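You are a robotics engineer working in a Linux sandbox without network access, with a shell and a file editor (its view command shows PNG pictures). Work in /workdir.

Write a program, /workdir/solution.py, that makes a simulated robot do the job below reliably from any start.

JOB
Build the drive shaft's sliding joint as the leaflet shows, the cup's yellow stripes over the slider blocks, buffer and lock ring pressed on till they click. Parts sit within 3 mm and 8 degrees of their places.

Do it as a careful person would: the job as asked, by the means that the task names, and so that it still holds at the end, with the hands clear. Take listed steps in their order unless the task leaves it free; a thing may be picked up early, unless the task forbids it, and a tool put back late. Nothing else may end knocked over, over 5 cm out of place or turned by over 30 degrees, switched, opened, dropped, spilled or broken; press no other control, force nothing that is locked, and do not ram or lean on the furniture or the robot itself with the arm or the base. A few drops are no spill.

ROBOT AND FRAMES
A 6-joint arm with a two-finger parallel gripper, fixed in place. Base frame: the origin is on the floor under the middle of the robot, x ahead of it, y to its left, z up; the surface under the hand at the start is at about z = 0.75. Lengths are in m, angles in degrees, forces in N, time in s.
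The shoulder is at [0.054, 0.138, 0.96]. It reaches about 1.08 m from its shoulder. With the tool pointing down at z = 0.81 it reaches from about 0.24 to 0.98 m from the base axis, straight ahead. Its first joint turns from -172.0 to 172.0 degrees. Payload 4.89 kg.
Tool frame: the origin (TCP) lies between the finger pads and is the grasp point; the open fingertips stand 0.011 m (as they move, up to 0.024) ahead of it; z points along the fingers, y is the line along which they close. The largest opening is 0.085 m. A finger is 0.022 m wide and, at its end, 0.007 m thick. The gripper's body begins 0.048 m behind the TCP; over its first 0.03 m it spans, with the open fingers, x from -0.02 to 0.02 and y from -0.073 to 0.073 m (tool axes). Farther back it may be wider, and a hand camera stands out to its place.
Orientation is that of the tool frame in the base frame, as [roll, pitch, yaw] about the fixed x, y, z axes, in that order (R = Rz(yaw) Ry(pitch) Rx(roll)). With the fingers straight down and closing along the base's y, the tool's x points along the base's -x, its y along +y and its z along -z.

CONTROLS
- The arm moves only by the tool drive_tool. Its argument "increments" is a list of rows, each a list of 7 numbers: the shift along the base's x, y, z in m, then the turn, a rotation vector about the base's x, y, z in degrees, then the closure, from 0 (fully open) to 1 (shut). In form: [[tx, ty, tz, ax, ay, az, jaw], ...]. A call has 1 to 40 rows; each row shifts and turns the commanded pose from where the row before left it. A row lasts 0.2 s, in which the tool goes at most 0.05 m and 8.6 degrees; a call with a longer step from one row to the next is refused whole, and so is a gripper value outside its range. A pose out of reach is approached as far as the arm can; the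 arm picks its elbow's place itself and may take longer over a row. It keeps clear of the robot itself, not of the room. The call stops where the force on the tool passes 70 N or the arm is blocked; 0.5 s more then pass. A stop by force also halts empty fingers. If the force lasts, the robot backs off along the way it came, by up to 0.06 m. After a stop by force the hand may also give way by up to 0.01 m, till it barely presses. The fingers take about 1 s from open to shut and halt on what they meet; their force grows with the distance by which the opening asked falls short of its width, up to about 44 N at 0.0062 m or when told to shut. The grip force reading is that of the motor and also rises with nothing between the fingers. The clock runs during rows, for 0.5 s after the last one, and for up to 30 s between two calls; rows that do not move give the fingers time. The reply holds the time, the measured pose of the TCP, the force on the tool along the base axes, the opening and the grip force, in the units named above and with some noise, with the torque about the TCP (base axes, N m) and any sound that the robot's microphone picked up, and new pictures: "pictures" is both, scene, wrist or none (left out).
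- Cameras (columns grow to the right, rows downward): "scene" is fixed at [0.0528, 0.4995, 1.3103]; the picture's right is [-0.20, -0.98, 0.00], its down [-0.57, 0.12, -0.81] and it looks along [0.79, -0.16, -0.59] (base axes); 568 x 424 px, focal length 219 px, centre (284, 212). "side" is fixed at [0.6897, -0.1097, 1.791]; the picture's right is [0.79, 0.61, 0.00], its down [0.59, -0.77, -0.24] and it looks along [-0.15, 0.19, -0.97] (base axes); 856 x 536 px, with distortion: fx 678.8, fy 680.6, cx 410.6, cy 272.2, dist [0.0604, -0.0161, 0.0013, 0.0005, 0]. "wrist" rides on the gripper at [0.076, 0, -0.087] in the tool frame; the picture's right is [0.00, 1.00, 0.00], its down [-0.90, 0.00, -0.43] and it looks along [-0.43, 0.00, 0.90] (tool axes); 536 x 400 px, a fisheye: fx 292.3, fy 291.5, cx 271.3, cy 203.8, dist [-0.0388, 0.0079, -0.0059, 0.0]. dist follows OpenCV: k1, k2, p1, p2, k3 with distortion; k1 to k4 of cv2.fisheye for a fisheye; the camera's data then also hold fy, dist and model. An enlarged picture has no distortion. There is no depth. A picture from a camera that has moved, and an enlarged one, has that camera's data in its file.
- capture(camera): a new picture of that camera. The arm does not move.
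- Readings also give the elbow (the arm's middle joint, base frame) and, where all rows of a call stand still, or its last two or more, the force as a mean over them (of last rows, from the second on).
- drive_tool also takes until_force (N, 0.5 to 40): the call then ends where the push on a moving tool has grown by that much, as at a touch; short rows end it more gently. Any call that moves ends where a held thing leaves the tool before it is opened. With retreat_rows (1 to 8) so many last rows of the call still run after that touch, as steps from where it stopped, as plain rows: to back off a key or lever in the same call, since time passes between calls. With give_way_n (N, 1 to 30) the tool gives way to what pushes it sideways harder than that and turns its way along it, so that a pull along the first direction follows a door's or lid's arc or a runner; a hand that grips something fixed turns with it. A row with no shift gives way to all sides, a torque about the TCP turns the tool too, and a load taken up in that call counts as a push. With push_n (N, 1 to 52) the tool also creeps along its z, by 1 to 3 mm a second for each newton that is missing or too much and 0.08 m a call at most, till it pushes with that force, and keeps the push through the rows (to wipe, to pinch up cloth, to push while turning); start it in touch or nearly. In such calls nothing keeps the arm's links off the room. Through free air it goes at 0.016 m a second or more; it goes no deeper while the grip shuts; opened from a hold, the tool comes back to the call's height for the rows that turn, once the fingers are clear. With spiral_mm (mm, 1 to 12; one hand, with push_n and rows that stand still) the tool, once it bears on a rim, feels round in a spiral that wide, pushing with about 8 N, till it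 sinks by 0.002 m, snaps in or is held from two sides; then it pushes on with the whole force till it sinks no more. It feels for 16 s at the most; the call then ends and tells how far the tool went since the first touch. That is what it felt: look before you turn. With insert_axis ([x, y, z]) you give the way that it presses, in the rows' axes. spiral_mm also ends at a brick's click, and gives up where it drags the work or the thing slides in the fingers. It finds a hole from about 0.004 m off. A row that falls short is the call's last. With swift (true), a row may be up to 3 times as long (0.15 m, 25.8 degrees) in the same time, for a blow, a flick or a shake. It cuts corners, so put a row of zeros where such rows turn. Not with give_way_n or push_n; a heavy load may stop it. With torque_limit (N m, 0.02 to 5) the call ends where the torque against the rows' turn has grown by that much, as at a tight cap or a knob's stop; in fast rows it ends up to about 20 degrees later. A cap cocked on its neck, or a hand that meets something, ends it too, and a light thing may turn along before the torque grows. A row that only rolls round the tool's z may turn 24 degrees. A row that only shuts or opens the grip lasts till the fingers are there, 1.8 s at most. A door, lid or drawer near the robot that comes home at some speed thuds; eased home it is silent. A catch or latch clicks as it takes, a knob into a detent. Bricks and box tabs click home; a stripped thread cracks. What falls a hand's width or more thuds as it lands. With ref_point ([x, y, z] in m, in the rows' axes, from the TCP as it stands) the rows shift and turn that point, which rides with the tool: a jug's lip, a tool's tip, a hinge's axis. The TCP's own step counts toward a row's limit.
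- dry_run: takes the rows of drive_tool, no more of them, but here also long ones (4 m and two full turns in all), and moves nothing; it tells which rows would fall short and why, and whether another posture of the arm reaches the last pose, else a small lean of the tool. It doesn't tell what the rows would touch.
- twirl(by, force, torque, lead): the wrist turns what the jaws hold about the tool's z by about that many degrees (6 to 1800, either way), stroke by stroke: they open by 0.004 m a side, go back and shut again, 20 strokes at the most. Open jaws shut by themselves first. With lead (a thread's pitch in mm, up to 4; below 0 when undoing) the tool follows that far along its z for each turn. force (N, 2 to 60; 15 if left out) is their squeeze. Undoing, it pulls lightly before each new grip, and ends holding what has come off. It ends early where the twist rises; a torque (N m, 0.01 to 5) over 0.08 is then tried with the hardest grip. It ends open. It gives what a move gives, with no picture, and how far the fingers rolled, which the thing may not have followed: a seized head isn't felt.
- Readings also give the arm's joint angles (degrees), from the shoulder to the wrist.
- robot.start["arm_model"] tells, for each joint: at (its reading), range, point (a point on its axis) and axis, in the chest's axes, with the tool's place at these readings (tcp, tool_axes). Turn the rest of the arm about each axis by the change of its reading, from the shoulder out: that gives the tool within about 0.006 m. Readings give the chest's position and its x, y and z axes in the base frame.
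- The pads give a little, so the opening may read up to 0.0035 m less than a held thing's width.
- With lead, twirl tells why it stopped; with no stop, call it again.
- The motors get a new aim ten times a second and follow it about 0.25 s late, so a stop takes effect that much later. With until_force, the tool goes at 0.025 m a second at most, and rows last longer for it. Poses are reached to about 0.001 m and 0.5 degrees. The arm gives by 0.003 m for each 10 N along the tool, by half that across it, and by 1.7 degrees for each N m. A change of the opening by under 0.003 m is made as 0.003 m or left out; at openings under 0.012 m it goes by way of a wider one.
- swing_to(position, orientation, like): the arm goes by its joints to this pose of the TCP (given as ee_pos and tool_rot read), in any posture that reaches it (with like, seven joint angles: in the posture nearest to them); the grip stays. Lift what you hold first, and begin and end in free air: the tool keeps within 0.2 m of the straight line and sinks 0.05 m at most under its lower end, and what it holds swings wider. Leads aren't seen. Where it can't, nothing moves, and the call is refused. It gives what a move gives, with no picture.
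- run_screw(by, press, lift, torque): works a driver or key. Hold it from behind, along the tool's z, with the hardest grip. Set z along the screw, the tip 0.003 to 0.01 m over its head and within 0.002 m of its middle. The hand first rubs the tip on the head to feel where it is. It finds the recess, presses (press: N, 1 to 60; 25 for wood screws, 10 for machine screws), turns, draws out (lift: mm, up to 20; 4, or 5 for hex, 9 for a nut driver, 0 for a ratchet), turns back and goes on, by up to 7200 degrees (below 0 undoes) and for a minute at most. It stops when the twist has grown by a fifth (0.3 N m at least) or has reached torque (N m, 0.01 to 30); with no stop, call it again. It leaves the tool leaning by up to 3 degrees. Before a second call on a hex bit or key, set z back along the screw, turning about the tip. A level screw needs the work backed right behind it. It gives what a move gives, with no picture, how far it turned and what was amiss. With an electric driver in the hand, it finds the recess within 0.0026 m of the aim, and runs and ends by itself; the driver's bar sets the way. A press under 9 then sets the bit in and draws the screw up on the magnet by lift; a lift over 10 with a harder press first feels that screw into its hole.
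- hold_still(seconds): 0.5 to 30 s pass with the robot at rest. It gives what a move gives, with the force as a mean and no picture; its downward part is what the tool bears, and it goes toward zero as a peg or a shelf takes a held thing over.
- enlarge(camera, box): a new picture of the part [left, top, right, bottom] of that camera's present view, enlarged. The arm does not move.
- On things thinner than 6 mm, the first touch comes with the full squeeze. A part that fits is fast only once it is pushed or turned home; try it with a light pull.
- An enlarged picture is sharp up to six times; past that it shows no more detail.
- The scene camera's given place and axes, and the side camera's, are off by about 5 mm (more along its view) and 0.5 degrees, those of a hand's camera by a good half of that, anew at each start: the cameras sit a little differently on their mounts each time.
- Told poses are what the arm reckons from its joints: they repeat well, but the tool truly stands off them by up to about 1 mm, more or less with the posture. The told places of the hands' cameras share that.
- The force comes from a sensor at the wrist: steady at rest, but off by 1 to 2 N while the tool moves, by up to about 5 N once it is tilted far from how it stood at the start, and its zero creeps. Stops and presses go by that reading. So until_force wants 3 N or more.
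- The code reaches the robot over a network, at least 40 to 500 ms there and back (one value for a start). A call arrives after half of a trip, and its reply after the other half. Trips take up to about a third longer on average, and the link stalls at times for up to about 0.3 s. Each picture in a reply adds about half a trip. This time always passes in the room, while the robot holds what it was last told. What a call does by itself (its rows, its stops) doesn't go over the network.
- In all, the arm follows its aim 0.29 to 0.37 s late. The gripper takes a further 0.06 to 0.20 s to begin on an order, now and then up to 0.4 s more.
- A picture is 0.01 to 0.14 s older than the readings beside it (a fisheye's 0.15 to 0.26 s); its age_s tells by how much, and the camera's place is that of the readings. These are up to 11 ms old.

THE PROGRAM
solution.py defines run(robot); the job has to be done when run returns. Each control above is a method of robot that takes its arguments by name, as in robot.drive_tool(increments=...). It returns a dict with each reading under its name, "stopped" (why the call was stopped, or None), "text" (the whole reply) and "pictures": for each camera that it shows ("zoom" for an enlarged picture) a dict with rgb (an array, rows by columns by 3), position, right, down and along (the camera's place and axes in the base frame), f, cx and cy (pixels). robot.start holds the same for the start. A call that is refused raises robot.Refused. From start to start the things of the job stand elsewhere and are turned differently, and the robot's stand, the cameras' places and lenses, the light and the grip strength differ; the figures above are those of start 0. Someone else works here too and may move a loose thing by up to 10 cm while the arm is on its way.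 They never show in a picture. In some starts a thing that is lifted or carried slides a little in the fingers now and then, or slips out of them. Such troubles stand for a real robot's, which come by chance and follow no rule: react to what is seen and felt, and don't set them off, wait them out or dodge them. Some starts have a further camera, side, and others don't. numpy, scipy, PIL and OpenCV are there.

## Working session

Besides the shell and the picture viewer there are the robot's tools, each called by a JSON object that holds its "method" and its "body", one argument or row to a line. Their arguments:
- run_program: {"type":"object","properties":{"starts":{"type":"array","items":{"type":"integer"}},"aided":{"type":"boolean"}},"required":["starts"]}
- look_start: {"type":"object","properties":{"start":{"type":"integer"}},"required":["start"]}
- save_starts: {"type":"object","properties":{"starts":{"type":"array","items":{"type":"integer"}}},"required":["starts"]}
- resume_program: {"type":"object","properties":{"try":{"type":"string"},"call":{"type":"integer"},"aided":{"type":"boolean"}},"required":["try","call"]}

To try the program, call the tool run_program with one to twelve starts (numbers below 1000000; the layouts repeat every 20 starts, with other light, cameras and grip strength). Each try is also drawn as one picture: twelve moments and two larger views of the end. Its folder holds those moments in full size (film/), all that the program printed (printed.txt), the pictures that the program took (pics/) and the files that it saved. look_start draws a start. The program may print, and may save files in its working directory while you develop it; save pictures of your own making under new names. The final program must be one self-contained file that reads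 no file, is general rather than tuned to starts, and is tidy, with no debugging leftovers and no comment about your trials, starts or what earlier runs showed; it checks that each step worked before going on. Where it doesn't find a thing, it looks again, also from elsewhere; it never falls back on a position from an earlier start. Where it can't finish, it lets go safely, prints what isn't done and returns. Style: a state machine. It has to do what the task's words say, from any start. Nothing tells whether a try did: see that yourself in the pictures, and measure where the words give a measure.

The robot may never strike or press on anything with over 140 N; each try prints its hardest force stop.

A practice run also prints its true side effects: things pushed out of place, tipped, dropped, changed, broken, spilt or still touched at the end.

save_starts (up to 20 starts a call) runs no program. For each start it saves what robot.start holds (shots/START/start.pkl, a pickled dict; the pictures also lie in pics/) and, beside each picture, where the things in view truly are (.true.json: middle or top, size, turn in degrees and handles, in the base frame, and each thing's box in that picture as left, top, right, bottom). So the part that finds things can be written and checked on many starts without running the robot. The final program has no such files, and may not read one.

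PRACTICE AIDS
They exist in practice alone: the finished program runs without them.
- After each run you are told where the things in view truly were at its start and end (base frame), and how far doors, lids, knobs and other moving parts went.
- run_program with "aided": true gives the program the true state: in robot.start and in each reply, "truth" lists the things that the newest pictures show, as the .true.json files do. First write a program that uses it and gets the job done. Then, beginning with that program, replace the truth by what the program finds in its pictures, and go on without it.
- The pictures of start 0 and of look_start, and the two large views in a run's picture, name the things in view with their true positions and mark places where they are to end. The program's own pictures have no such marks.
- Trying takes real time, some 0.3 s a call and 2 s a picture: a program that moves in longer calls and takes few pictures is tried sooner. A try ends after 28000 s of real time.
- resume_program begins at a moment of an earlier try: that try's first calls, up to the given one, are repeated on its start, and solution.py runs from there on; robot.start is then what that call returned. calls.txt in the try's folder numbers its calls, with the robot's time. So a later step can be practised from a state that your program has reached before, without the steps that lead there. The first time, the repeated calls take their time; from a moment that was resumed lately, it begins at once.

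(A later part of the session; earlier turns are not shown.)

{"method": "run_program", "body": {
  "starts": [135,136,137,138,139,140,141,142,143,144,145,146],
  "aided": false
}}

```text
start 135: the program ran to its end; ended at 1154 s after 508 calls; force stops 0; side effects: none; picture: runs/049_start135/film.png
truly, at the start (base frame, m): rubber boot middle [0.67, 0.008, 0.775], turned 60.0 degrees; cross pin middle [0.531, 0.255, 0.765], turned -90.0 degrees; slider block middle [0.717, 0.104, 0.758], turned 40.0 degrees; slider block middle [0.592, 0.298, 0.758], turned -52.0 degrees; striped drive cup middle [0.514, -0.411, 0.79], turned -78.0 degrees; boot band middle [0.542, 0.17, 0.754], turned -94.0 degrees; stub bearing middle [0.723, -0.357, 0.756], turned 136.0 degrees; end buffer middle [0.611, 0.084, 0.756], turned -41.0 degrees; lock ring middle [0.635, -0.3, 0.764], turned -90.0 degrees; amber lens middle [0.505, 0.475, 0.776], turned -90.0 degrees; red lens middle [0.605, 0.475, 0.776], turned -90.0 degrees
truly, at the end (base frame, m): rubber boot middle [0.58, -0.02, 0.83], turned 80.0 degrees; cross pin middle [0.58, -0.02, 0.871], turned 92.0 degrees; slider block middle [0.579, -0.004, 0.87], turned 90.0 degrees; slider block middle [0.581, -0.036, 0.87], turned 91.0 degrees; striped drive cup middle [0.58, -0.02, 0.887], turned -87.0 degrees; boot band middle [0.58, -0.02, 0.851], turned -115.0 degrees; stub bearing middle [0.581, -0.02, 0.911], turned 166.0 degrees; end buffer middle [0.58, -0.02, 0.889], turned -61.0 degrees; lock ring middle [0.58, -0.02, 0.919], turned -61.0 degrees; drive shaft leaflet middle [0.852, 0.042, 0.883], turned -92.0 degrees
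Fitted: boot.
Setback: the cross pin does not sit well in the fingers.
Fitted: cross pin.
Fitted: left slider block.
Setback: the right slider block missed the pin.
Fitted: right slider block.
Fitted: buffer, with a click.
Fitted: cup.
Fitted: band.
Fitted: bearing.
Fitted: lock ring, with a click.
The sliding joint is assembled.

start 136: the program ran to its end; ended at 1242 s after 558 calls; force stops 0; side effects: none; picture: runs/049_start136/film.png
truly, at the start (base frame, m): rubber boot middle [0.461, 0.196, 0.775], turned 130.0 degrees; cross pin middle [0.581, 0.405, 0.765], turned -90.0 degrees; slider block middle [0.732, 0.117, 0.758], turned 20.0 degrees; slider block middle [0.611, 0.266, 0.758], turned -132.0 degrees; striped drive cup middle [0.751, 0.063, 0.79], turned 98.0 degrees; boot band middle [0.422, 0.468, 0.754], turned -157.0 degrees; stub bearing middle [0.518, -0.145, 0.756], turned 149.0 degrees; end buffer middle [0.747, 0.234, 0.756], turned 59.0 degrees; lock ring middle [0.685, -0.15, 0.764], turned -90.0 degrees; drive shaft leaflet middle [0.914, 0.112, 0.883], turned -91.0 degrees
truly, at the end (base frame, m): rubber boot middle [0.63, 0.13, 0.83], turned 100.0 degrees; cross pin middle [0.63, 0.13, 0.871], turned 90.0 degrees; slider block middle [0.63, 0.114, 0.87], turned -89.0 degrees; slider block middle [0.63, 0.146, 0.87], turned 91.0 degrees; striped drive cup middle [0.63, 0.13, 0.887], turned -90.0 degrees; boot band middle [0.63, 0.13, 0.851], turned 142.0 degrees; stub bearing middle [0.63, 0.13, 0.911], turned 169.0 degrees; end buffer middle [0.63, 0.13, 0.889], turned 39.0 degrees; lock ring middle [0.63, 0.13, 0.919], turned -80.0 degrees; drive shaft leaflet middle [0.914, 0.112, 0.883],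 turned -91.0 degrees
Fitted: boot.
Fitted: cross pin.
Fitted: left slider block.
Fitted: right slider block.
Fitted: buffer, with a click.
Setback: the cup would not go on.
Setback: the cup would not go on.
Fitted: cup.
Fitted: band.
Fitted: bearing.
Fitted: lock ring, with a click.
The sliding joint is assembled.

start 137: the program ran to its end; ended at 1189 s after 527 calls; force stops 0; side effects: none; picture: runs/049_start137/film.png
truly, at the start (base frame, m): rubber boot middle [0.543, 0.279, 0.775], turned -4.0 degrees; cross pin middle [0.629, 0.456, 0.765], turned -90.0 degrees; slider block middle [0.742, 0.289, 0.758], turned 165.0 degrees; slider block middle [0.773, 0.275, 0.758], turned 29.0 degrees; striped drive cup middle [0.737, 0.04, 0.79], turned -102.0 degrees; boot band middle [0.897, 0.501, 0.754], turned -67.0 degrees; stub bearing middle [0.63, -0.09, 0.756], turned -31.0 degrees; end buffer middle [0.782, -0.039, 0.756], turned -136.0 degrees; lock ring middle [0.735, -0.1, 0.764], turned -90.0 degrees
truly, at the end (base frame, m): rubber boot middle [0.68, 0.181, 0.83], turned -10.0 degrees; cross pin middle [0.68, 0.18, 0.871], turned 92.0 degrees; slider block middle [0.681, 0.164, 0.87], turned 91.0 degrees; slider block middle [0.68, 0.196, 0.87], turned 90.0 degrees; striped drive cup middle [0.68, 0.181, 0.887], turned -88.0 degrees; boot band middle [0.68, 0.181, 0.851], turned 41.0 degrees; stub bearing middle [0.681, 0.181, 0.911], turned -30.0 degrees; end buffer middle [0.68, 0.18, 0.889], turned -119.0 degrees; lock ring middle [0.68, 0.181, 0.919], turned -83.0 degrees; drive shaft leaflet middle [0.963, 0.115, 0.883], turned -91.0 degrees
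Setback: the boot has moved.
Setback: a move was stopped in row 8: the held thing left the tool.
Fitted: boot.
Fitted: cross pin.
Fitted: left slider block.
Setback: the right slider block does not sit well in the fingers.
Setback: the right slider block does not sit well in the fingers.
Fitted: right slider block.
Fitted: buffer, with a click.
Fitted: cup.
Setback: a move was stopped in row 6: the held thing left the tool.
Fitted: band.
Setback: a move was stopped in row 12: the held thing left the tool.
Fitted: bearing.
Fitted: lock ring, with a click.
The sliding joint is assembled.

start 138: the program ran to its end; ended at 770 s after 390 calls; force stops 0; side effects: none; picture: runs/049_start138/film.png
truly, at the start (base frame, m): rubber boot middle [0.708, -0.011, 0.775], turned -16.0 degrees; cross pin middle [0.581, 0.405, 0.765], turned -90.0 degrees; slider block middle [0.687, 0.266, 0.758], turned -42.0 degrees; slider block middle [0.735, 0.262, 0.758], turned -20.0 degrees; striped drive cup middle [0.529, 0.123, 0.79], turned -83.0 degrees; boot band middle [0.571, 0.272, 0.754], turned -36.0 degrees; stub bearing middle [0.884, -0.156, 0.756], turned 1.0 degrees; end buffer middle [0.767, 0.201, 0.756], turned -148.0 degrees; lock ring middle [0.685, -0.15, 0.764], turned -90.0 degrees
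truly, at the end (base frame, m): rubber boot middle [0.63, 0.13, 0.83], turned -16.0 degrees; cross pin middle [0.63, 0.13, 0.871], turned 92.0 degrees; slider block middle [0.629, 0.146, 0.87], turned -88.0 degrees; slider block middle [0.631, 0.114, 0.87], turned 91.0 degrees; striped drive cup middle [0.629, 0.13, 0.887], turned -87.0 degrees; boot band middle [0.63, 0.13, 0.851], turned -66.0 degrees; stub bearing middle [0.63, 0.13, 0.911], turned 7.0 degrees; end buffer middle [0.63, 0.13, 0.889], turned -147.0 degrees; lock ring middle [0.629, 0.13, 0.919], turned -80.0 degrees; drive shaft leaflet middle [0.919, 0.13, 0.883], turned -90.0 degrees
Fitted: boot.
Fitted: cross pin.
Fitted: left slider block.
Fitted: right slider block.
Fitted: buffer, with a click.
Fitted: cup.
Fitted: band.
Setback: the bearing has moved.
Fitted: bearing.
Fitted: lock ring, with a click.
The sliding joint is assembled.

start 139: the program ran to its end; ended at 890 s after 403 calls; force stops 0; side effects: none; picture: runs/049_start139/film.png
truly, at the start (base frame, m): rubber boot middle [0.436, 0.109, 0.775], turned 99.0 degrees; cross pin middle [0.581, 0.355, 0.765], turned -90.0 degrees; slider block middle [0.703, 0.159, 0.758], turned 33.0 degrees; slider block middle [0.526, 0.342, 0.758], turned 47.0 degrees; striped drive cup middle [0.736, 0.025, 0.79], turned -153.0 degrees; boot band middle [0.551, 0.255, 0.754], turned -42.0 degrees; stub bearing middle [0.712, -0.058, 0.756], turned -88.0 degrees; end buffer middle [0.527, -0.02, 0.756], turned 55.0 degrees; lock ring middle [0.685, -0.2, 0.764], turned -90.0 degrees
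truly, at the end (base frame, m): rubber boot middle [0.63, 0.08, 0.83], turned 80.0 degrees; cross pin middle [0.63, 0.08, 0.871], turned 92.0 degrees; slider block middle [0.629, 0.096, 0.87], turned 90.0 degrees; slider block middle [0.63, 0.064, 0.87], turned 90.0 degrees; striped drive cup middle [0.63, 0.08, 0.887], turned -88.0 degrees; boot band middle [0.63, 0.08, 0.851], turned -72.0 degrees; stub bearing middle [0.63, 0.08, 0.911], turned -78.0 degrees; end buffer middle [0.63, 0.08, 0.889], turned 56.0 degrees; lock ring middle [0.63, 0.08, 0.919], turned -71.0 degrees; drive shaft leaflet middle [0.905, 0.173, 0.883], turned -91.0 degrees
Fitted: boot.
Fitted: cross pin.
Setback: the left slider block does not sit well in the fingers.
Fitted: left slider block.
Fitted: right slider block.
Fitted: buffer, with a click.
Fitted: cup.
Fitted: band.
Fitted: bearing.
Fitted: lock ring, with a click.
The sliding joint is assembled.

start 140: the program ran to its end; ended at 1171 s after 516 calls; force stops 0; side effects: none; picture: runs/049_start140/film.png
truly, at the start (base frame, m): rubber boot middle [0.375, 0.139, 0.775], turned 18.0 degrees; cross pin middle [0.529, 0.357, 0.765], turned -89.0 degrees; slider block middle [0.638, 0.255, 0.758], turned 17.0 degrees; slider block middle [0.74, 0.084, 0.758], turned -154.0 degrees; striped drive cup middle [0.591, -0.082, 0.79], turned 2.0 degrees; boot band middle [0.644, 0.4, 0.754], turned -159.0 degrees; stub bearing middle [0.461, 0.02, 0.756], turned 88.0 degrees; end buffer middle [0.7, 0.197, 0.756], turned -51.0 degrees; lock ring middle [0.635, -0.2, 0.764], turned -90.0 degrees
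truly, at the end (base frame, m): rubber boot middle [0.58, 0.081, 0.83], turned -3.0 degrees; cross pin middle [0.58, 0.08, 0.871], turned 91.0 degrees; slider block middle [0.58, 0.064, 0.87], turned 91.0 degrees; slider block middle [0.58, 0.096, 0.87], turned -89.0 degrees; striped drive cup middle [0.581, 0.08, 0.887], turned 91.0 degrees; boot band middle [0.58, 0.08, 0.851], turned -178.0 degrees; stub bearing middle [0.581, 0.08, 0.911], turned 85.0 degrees; end buffer middle [0.58, 0.08, 0.889], turned -71.0 degrees; lock ring middle [0.581, 0.08, 0.919], turned -70.0 degrees; drive shaft leaflet middle [0.869, 0.08, 0.883], turned -90.0 degrees
Fitted: boot.
Fitted: cross pin.
Fitted: left slider block.
Fitted: right slider block.
Fitted: buffer, with a click.
Setback: the cup would not go on.
Fitted: cup.
Setback: the band has moved.
Setback: the band does not sit well in the fingers.
Setback: a move was stopped in row 25: the held thing left the tool.
Fitted: band.
Fitted: bearing.
Fitted: lock ring, with a click.
The sliding joint is assembled.

start 141: the program ran to its end; ended at 928 s after 469 calls; force stops 0; side effects: none; picture: runs/049_start141/film.png
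truly, at the start (base frame, m): rubber boot middle [0.784, 0.519, 0.775], turned -80.0 degrees; cross pin middle [0.531, 0.455, 0.765], turned -90.0 degrees; slider block middle [0.527, 0.314, 0.758], turned -121.0 degrees; slider block middle [0.411, 0.442, 0.758], turned 44.0 degrees; striped drive cup middle [0.439, 0.187, 0.79], turned 29.0 degrees; boot band middle [0.697, 0.394, 0.754], turned -112.0 degrees; stub bearing middle [0.374, 0.042, 0.756], turned -79.0 degrees; end buffer middle [0.401, 0.305, 0.756], turned -132.0 degrees; lock ring middle [0.635, -0.1, 0.764], turned -90.0 degrees
truly, at the end (base frame, m): rubber boot middle [0.58, 0.18, 0.83], turned -120.0 degrees; cross pin middle [0.58, 0.18, 0.871], turned 92.0 degrees; slider block middle [0.579, 0.196, 0.87], turned 90.0 degrees; slider block middle [0.581, 0.164, 0.87], turned 90.0 degrees; striped drive cup middle [0.58, 0.18, 0.887], turned -88.0 degrees; boot band middle [0.58, 0.18, 0.851], turned 52.0 degrees; stub bearing middle [0.581, 0.18, 0.911], turned -90.0 degrees; end buffer middle [0.58, 0.18, 0.889], turned -171.0 degrees; lock ring middle [0.58, 0.18, 0.919], turned -80.0 degrees; drive shaft leaflet middle [0.869, 0.18, 0.883], turned -90.0 degrees
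Fitted: boot.
Fitted: cross pin.
Setback: the left slider block does not sit well in the fingers.
Fitted: left slider block.
Fitted: right slider block.
Fitted: buffer, with a click.
Fitted: cup.
Setback: a move was stopped in row 22: the held thing left the tool.
Setback: the band does not sit well in the fingers.
Fitted: band.
Fitted: bearing.
Fitted: lock ring, with a click.
The sliding joint is assembled.

start 142: the program ran to its end; ended at 893 s after 465 calls; force stops 0; side effects: none; picture: runs/049_start142/film.png
truly, at the start (base frame, m): rubber boot middle [0.775, -0.15, 0.775], turned 131.0 degrees; cross pin middle [0.662, -0.231, 0.765], turned -135.0 degrees; slider block middle [0.555, -0.393, 0.758], turned -109.0 degrees; slider block middle [0.533, -0.362, 0.758], turned -170.0 degrees; striped drive cup middle [0.684, -0.407, 0.79], turned -89.0 degrees; boot band middle [0.792, -0.274, 0.754], turned 172.0 degrees; stub bearing middle [0.566, -0.526, 0.756], turned 145.0 degrees; end buffer middle [0.452, -0.556, 0.756], turned 22.0 degrees; lock ring middle [0.343, -0.697, 0.764], turned -135.0 degrees
truly, at the end (base frame, m): rubber boot middle [0.502, -0.46, 0.83], turned 49.0 degrees; cross pin middle [0.502, -0.46, 0.871], turned 47.0 degrees; slider block middle [0.491, -0.472, 0.87], turned 45.0 degrees; slider block middle [0.513, -0.448, 0.87], turned -134.0 degrees; striped drive cup middle [0.502, -0.459, 0.887], turned -132.0 degrees; boot band middle [0.502, -0.46, 0.851], turned 107.0 degrees; stub bearing middle [0.502, -0.46, 0.911], turned -173.0 degrees; end buffer middle [0.502, -0.46, 0.889], turned 35.0 degrees; lock ring middle [0.502, -0.459, 0.919], turned -146.0 degrees; drive shaft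 leaflet middle [0.622, -0.705, 0.883], turned -135.0 degrees
Fitted: boot.
Fitted: cross pin.
Fitted: left slider block.
Fitted: right slider block.
Fitted: buffer, with a click.
Fitted: cup.
Fitted: band.
Setback: a move was stopped in row 9: the held thing left the tool.
Fitted: bearing.
Setback: the lock ring does not sit well in the fingers.
Setback: the lock ring does not sit well in the fingers.
Fitted: lock ring, with a click.
The sliding joint is assembled.

start 143: the program ran to its end; ended at 740 s after 389 calls; force stops 0; side effects: none; picture: runs/049_start143/film.png
truly, at the start (base frame, m): rubber boot middle [0.53, 0.218, 0.775], turned 101.0 degrees; cross pin middle [0.531, 0.305, 0.765], turned -90.0 degrees; slider block middle [0.613, 0.144, 0.758], turned -23.0 degrees; slider block middle [0.662, 0.307, 0.758], turned 27.0 degrees; striped drive cup middle [0.662, -0.319, 0.79], turned 86.0 degrees; boot band middle [0.442, 0.333, 0.754], turned -5.0 degrees; stub bearing middle [0.647, -0.07, 0.756], turned 98.0 degrees; end buffer middle [0.514, -0.318, 0.756], turned 135.0 degrees; lock ring middle [0.635, -0.25, 0.764], turned -90.0 degrees; drive shaft leaflet middle [0.809, -0.004, 0.883], turned -93.0 degrees
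truly, at the end (base frame, m): rubber boot middle [0.58, 0.03, 0.83], turned 71.0 degrees; cross pin middle [0.58, 0.03, 0.871], turned 92.0 degrees; slider block middle [0.581, 0.014, 0.87], turned 90.0 degrees; slider block middle [0.579, 0.046, 0.87], turned -90.0 degrees; striped drive cup middle [0.58, 0.03, 0.887], turned 92.0 degrees; boot band middle [0.58, 0.03, 0.851], turned -45.0 degrees; stub bearing middle [0.58, 0.03, 0.911], turned 108.0 degrees; end buffer middle [0.58, 0.03, 0.889], turned 167.0 degrees; lock ring middle [0.58, 0.03, 0.919], turned -72.0 degrees; drive shaft leaflet middle [0.809, -0.004, 0.883], turned -93.0 degrees
Fitted: boot.
Fitted: cross pin.
Fitted: left slider block.
Fitted: right slider block.
Fitted: buffer, with a click.
Fitted: cup.
Fitted: band.
Fitted: bearing.
Fitted: lock ring, with a click.
The sliding joint is assembled.

start 144: the program ran to its end; ended at 1055 s after 471 calls; force stops 0; side effects: none; picture: runs/049_start144/film.png
truly, at the start (base frame, m): rubber boot middle [0.709, 0.029, 0.775], turned 100.0 degrees; cross pin middle [0.531, 0.305, 0.765], turned -90.0 degrees; slider block middle [0.436, 0.222, 0.758], turned -79.0 degrees; slider block middle [0.334, 0.281, 0.758], turned -5.0 degrees; striped drive cup middle [0.59, -0.379, 0.79], turned 169.0 degrees; boot band middle [0.581, 0.169, 0.754], turned 142.0 degrees; stub bearing middle [0.516, -0.126, 0.756], turned 160.0 degrees; end buffer middle [0.488, 0.044, 0.756], turned -90.0 degrees; lock ring middle [0.635, -0.25, 0.764], turned -90.0 degrees
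truly, at the end (base frame, m): rubber boot middle [0.58, 0.03, 0.83], turned 70.0 degrees; cross pin middle [0.58, 0.03, 0.871], turned 92.0 degrees; slider block middle [0.579, 0.046, 0.87], turned 90.0 degrees; slider block middle [0.581, 0.014, 0.87], turned 90.0 degrees; striped drive cup middle [0.58, 0.03, 0.887], turned -88.0 degrees; boot band middle [0.58, 0.03, 0.851], turned 123.0 degrees; stub bearing middle [0.58, 0.03, 0.911], turned -180.0 degrees; end buffer middle [0.58, 0.03, 0.889], turned -100.0 degrees; lock ring middle [0.58, 0.03, 0.919], turned -71.0 degrees; drive shaft leaflet middle [0.866, 0.036, 0.883], turned -91.0 degrees
Setback: the boot is not where it was.
Fitted: boot.
Fitted: cross pin.
Setback: a move was stopped in row 25: the held thing left the tool.
Setback: the left slider block does not sit well in the fingers.
Fitted: left slider block.
Fitted: right slider block.
Fitted: buffer, with a click.
Setback: a move was stopped in row 5: the held thing left the tool.
Fitted: cup.
Fitted: band.
Fitted: bearing.
Fitted: lock ring, with a click.
The sliding joint is assembled.

start 145: the program ran to its end; ended at 807 s after 405 calls; force stops 0; side effects: none; picture: runs/049_start145/film.png
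truly, at the start (base frame, m): rubber boot middle [0.842, 0.361, 0.775], turned -29.0 degrees; cross pin middle [0.681, 0.255, 0.765], turned -90.0 degrees; slider block middle [0.836, 0.188, 0.758], turned 116.0 degrees; slider block middle [0.617, 0.028, 0.758], turned 93.0 degrees; striped drive cup middle [0.639, -0.151, 0.79], turned 58.0 degrees; boot band middle [0.846, -0.038, 0.754], turned 33.0 degrees; stub bearing middle [0.652, -0.232, 0.756], turned 67.0 degrees; end buffer middle [0.881, -0.193, 0.756], turned -150.0 degrees; lock ring middle [0.785, -0.3, 0.764], turned -90.0 degrees
truly, at the end (base frame, m): rubber boot middle [0.73, -0.02, 0.83], turned -50.0 degrees; cross pin middle [0.73, -0.02, 0.871], turned 92.0 degrees; slider block middle [0.729, -0.004, 0.87], turned 90.0 degrees; slider block middle [0.73, -0.036, 0.87], turned 90.0 degrees; striped drive cup middle [0.73, -0.021, 0.887], turned 91.0 degrees; boot band middle [0.73, -0.021, 0.851], turned 124.0 degrees; stub bearing middle [0.73, -0.021, 0.911], turned 87.0 degrees; end buffer middle [0.73, -0.02, 0.889], turned -139.0 degrees; lock ring middle [0.73, -0.021, 0.919], turned -70.0 degrees; drive shaft leaflet middle [1.019, -0.02, 0.883], turned -90.0 degrees
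Fitted: boot.
Fitted: cross pin.
Fitted: left slider block.
Fitted: right slider block.
Fitted: buffer, with a click.
Fitted: cup.
Fitted: band.
Fitted: bearing.
Fitted: lock ring, with a click.
The sliding joint is assembled.

start 146: the program ran to its end; ended at 823 s after 396 calls; force stops 0; side effects: none; picture: runs/049_start146/film.png
truly, at the start (base frame, m): rubber boot middle [0.591, 0.278, 0.775], turned -124.0 degrees; cross pin middle [0.531, 0.405, 0.765], turned -90.0 degrees; slider block middle [0.657, 0.443, 0.758], turned -148.0 degrees; slider block middle [0.704, 0.533, 0.758], turned -73.0 degrees; striped drive cup middle [0.39, -0.208, 0.79], turned -167.0 degrees; boot band middle [0.626, -0.032, 0.754], turned -41.0 degrees; stub bearing middle [0.418, 0.006, 0.756], turned 51.0 degrees; end buffer middle [0.479, -0.086, 0.756], turned 13.0 degrees; lock ring middle [0.635, -0.15, 0.764], turned -90.0 degrees
truly, at the end (base frame, m): rubber boot middle [0.58, 0.13, 0.83], turned -155.0 degrees; cross pin middle [0.58, 0.13, 0.871], turned 92.0 degrees; slider block middle [0.579, 0.146, 0.87], turned 91.0 degrees; slider block middle [0.58, 0.114, 0.87], turned -89.0 degrees; striped drive cup middle [0.58, 0.13, 0.887], turned -89.0 degrees; boot band middle [0.579, 0.13, 0.851], turned -41.0 degrees; stub bearing middle [0.58, 0.13, 0.911], turned 51.0 degrees; end buffer middle [0.58, 0.13, 0.889], turned 23.0 degrees; lock ring middle [0.58, 0.13, 0.919], turned -81.0 degrees; drive shaft leaflet middle [0.861, 0.202, 0.883], turned -90.0 degrees
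Fitted: boot.
Fitted: cross pin.
Fitted: left slider block.
Fitted: right slider block.
Fitted: buffer, with a click.
Fitted: cup.
Fitted: band.
Fitted: bearing.
Fitted: lock ring, with a click.
The sliding joint is assembled.
```

```bash
cd /workdir && cp solution.py keep/final_v2i.py && mkdir -p keep/src_v2i && cp src/*.py keep/src_v2i/ && cat runs/049_start1*/printed.txt | grep Setback | sed 's/in row [0-9]*//' | sort | uniq -c | sort -rn; ls runs/049_start136 runs/049_start136/film
```

```text
      8 Setback: a move was stopped : the held thing left the tool.
      3 Setback: the left slider block does not sit well in the fingers.
      3 Setback: the cup would not go on.
      2 Setback: the right slider block does not sit well in the fingers.
      2 Setback: the lock ring does not sit well in the fingers.
      2 Setback: the band does not sit well in the fingers.
      1 Setback: the right slider block missed the pin.
      1 Setback: the cross pin does not sit well in the fingers.
      1 Setback: the boot is not where it was.
      1 Setback: the boot has moved.
      1 Setback: the bearing has moved.
      1 Setback: the band has moved.
runs/049_start136:
calls.txt
film
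film.png
pics
printed.txt
solution.py

runs/049_start136/film:
00_0s.png
01_31s.png
02_76s.png
03_139s.png
04_203s.png
05_297s.png
06_416s.png
07_579s.png
08_752s.png
09_931s.png
10_1088s.png
11_1242s.png
```

View /workdir/runs/049_start136/film.png

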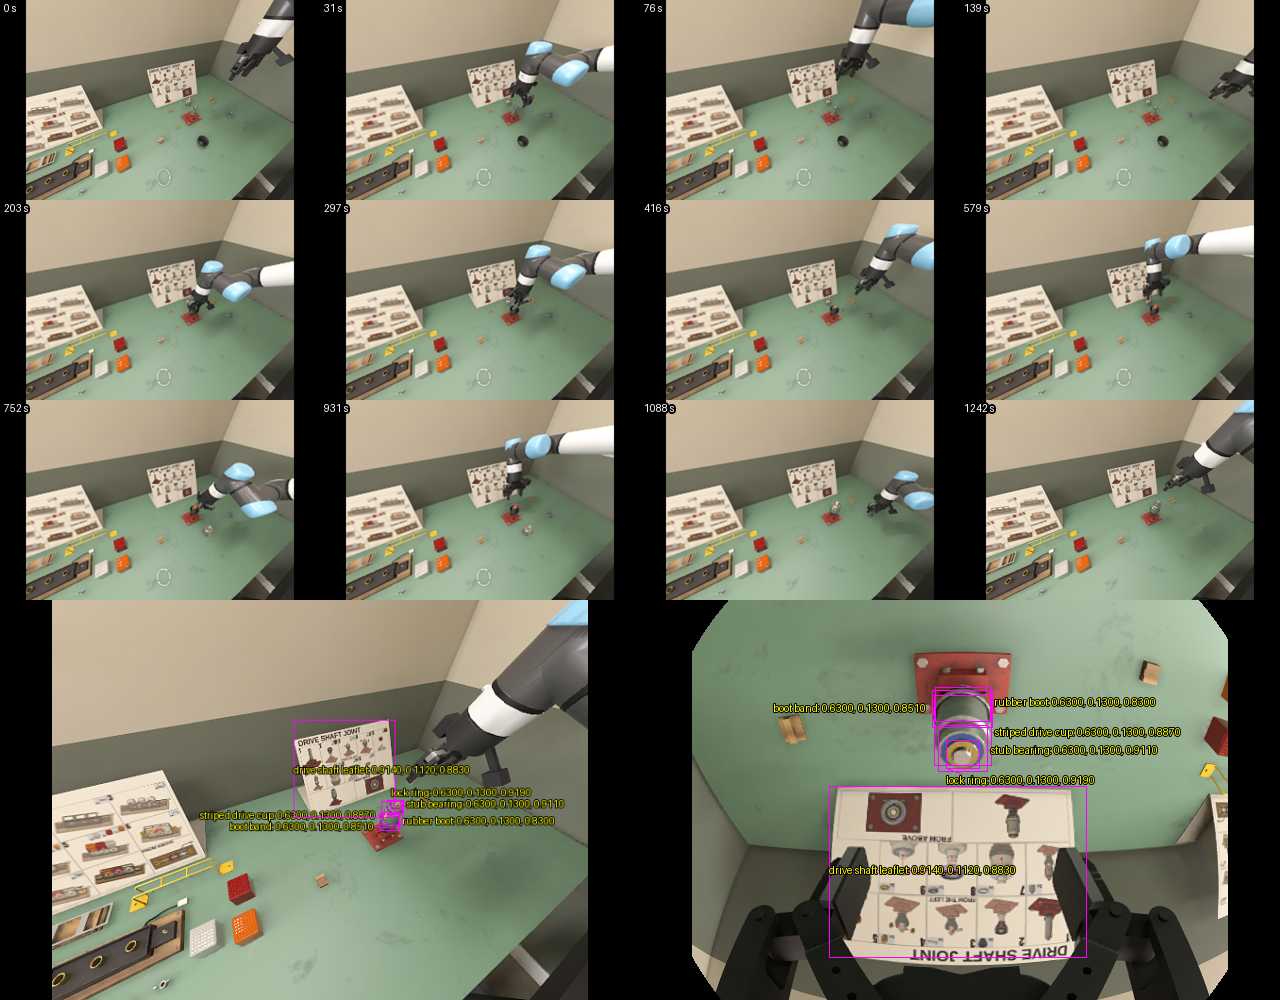

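View /workdir/runs/049_start144/film.png

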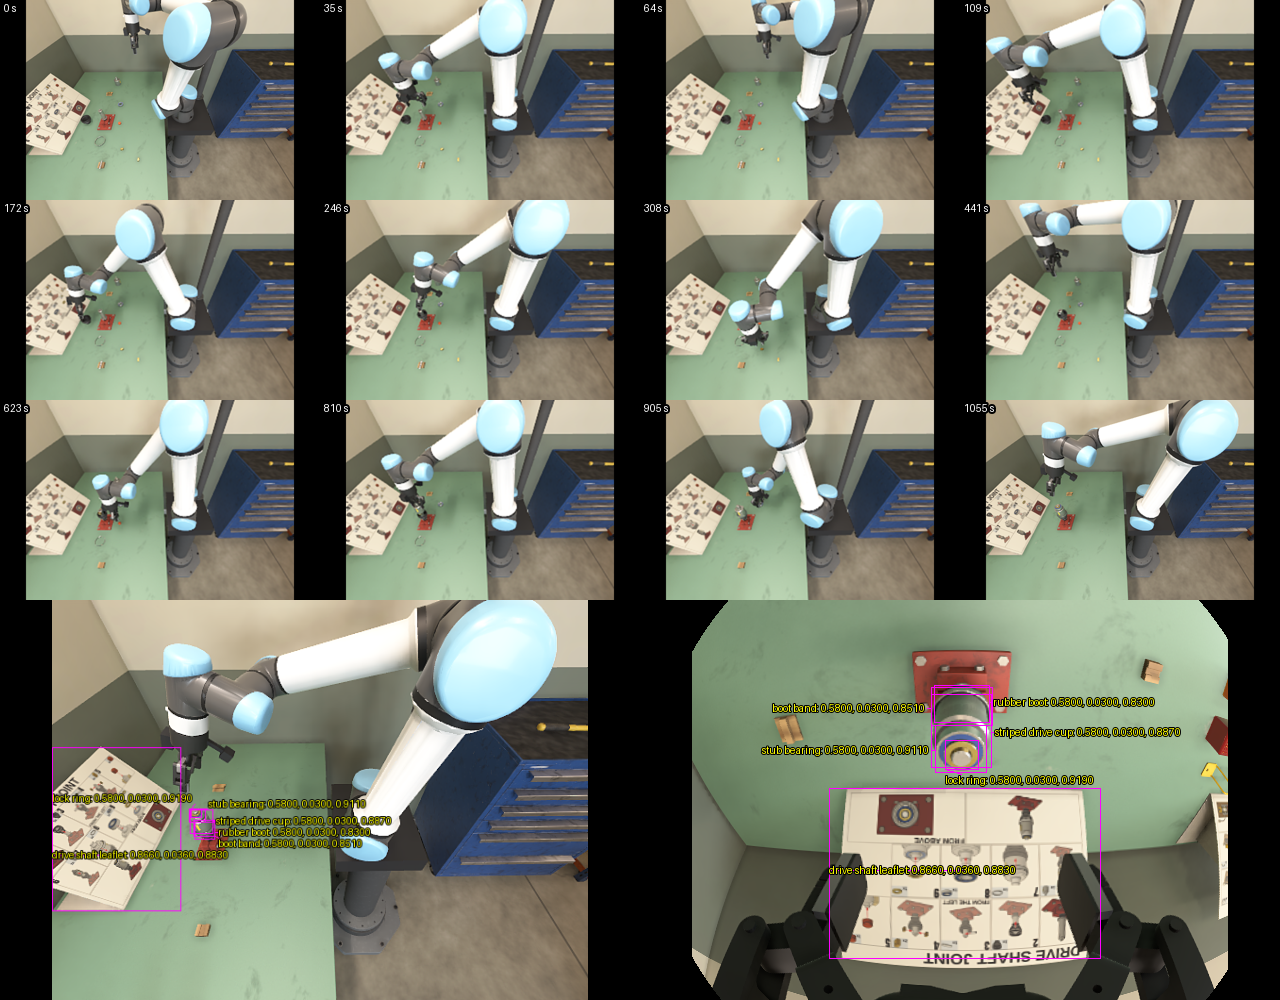

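```bash
cd /workdir && cmp solution.py runs/049_start146/solution.py && echo identical; grep -n -i "trial\|start [0-9]\|debug\|earlier run\|TODO:\|truth\|layout\|open(" solution.py; grep -n "print(" solution.py; grep -n "^\s*#" solution.py; for d in runs/049_start1*; do echo "$d slipouts=$(grep -c 'left the tool' $d/printed.txt) seat=$(grep -c 'not sit well' $d/printed.txt) clicks=$(grep -c 'with a click' $d/printed.txt) fitted=$(grep -c '^Fitted' $d/printed.txt)"; done
```

```text
identical
1214:                trial = values + x * spread
1215:                pose = Pose(trial[:3], turn(EZ * trial[3]))
1217:                    view.remount(trial[4:])
1242:        for part in self.todo:
1590:        for part in self.todo:
1172:                print(f"Setback: {trouble}.")
1497:        print(f"Fitted: {part.name}, with a click." if self.arm.clicks else f"Fitted: {part.name}.")
1566:        print(f"Stopped: {self.problem}. Not fitted: {', '.join(part.name for part in self.todo)}.")
1570:        print("The sliding joint is assembled.")
21:# The hand, in the tool frame.
37:# ---------------------------------------------------------------- geometry
119:# ---------------------------------------------------------------- the arm
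303:# ---------------------------------------------------------------- pictures
394:# ---------------------------------------------------------------- shapes
560:# ---------------------------------------------------------------- edge fitting
675:# ---------------------------------------------------------------- finding things by colour
784:# ---------------------------------------------------------------- the parts and the bench
1081:# ---------------------------------------------------------------- the job
1093:# How far a guess may be off in a fit: three shifts and three turns.
1180:    # ---- states: getting to know the bench
1246:    # ---- states: taking a part
1334:    # ---- states: fitting a part
1503:    # ---- states: setbacks and the end
1572:    # ---- looking at the bench
1650:    # ---- looking at the hand and the assembly
1754:    # ---- moving
runs/049_start135 slipouts=0 seat=1 clicks=2 fitted=9
runs/049_start136 slipouts=0 seat=0 clicks=2 fitted=9
runs/049_start137 slipouts=3 seat=2 clicks=2 fitted=9
runs/049_start138 slipouts=0 seat=0 clicks=2 fitted=9
runs/049_start139 slipouts=0 seat=1 clicks=2 fitted=9
runs/049_start140 slipouts=1 seat=1 clicks=2 fitted=9
runs/049_start141 slipouts=1 seat=2 clicks=2 fitted=9
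runs/049_start142 slipouts=1 seat=2 clicks=2 fitted=9
runs/049_start143 slipouts=0 seat=0 clicks=2 fitted=9
runs/049_start144 slipouts=2 seat=1 clicks=2 fitted=9
runs/049_start145 slipouts=0 seat=0 clicks=2 fitted=9
runs/049_start146 slipouts=0 seat=0 clicks=2 fitted=9
```

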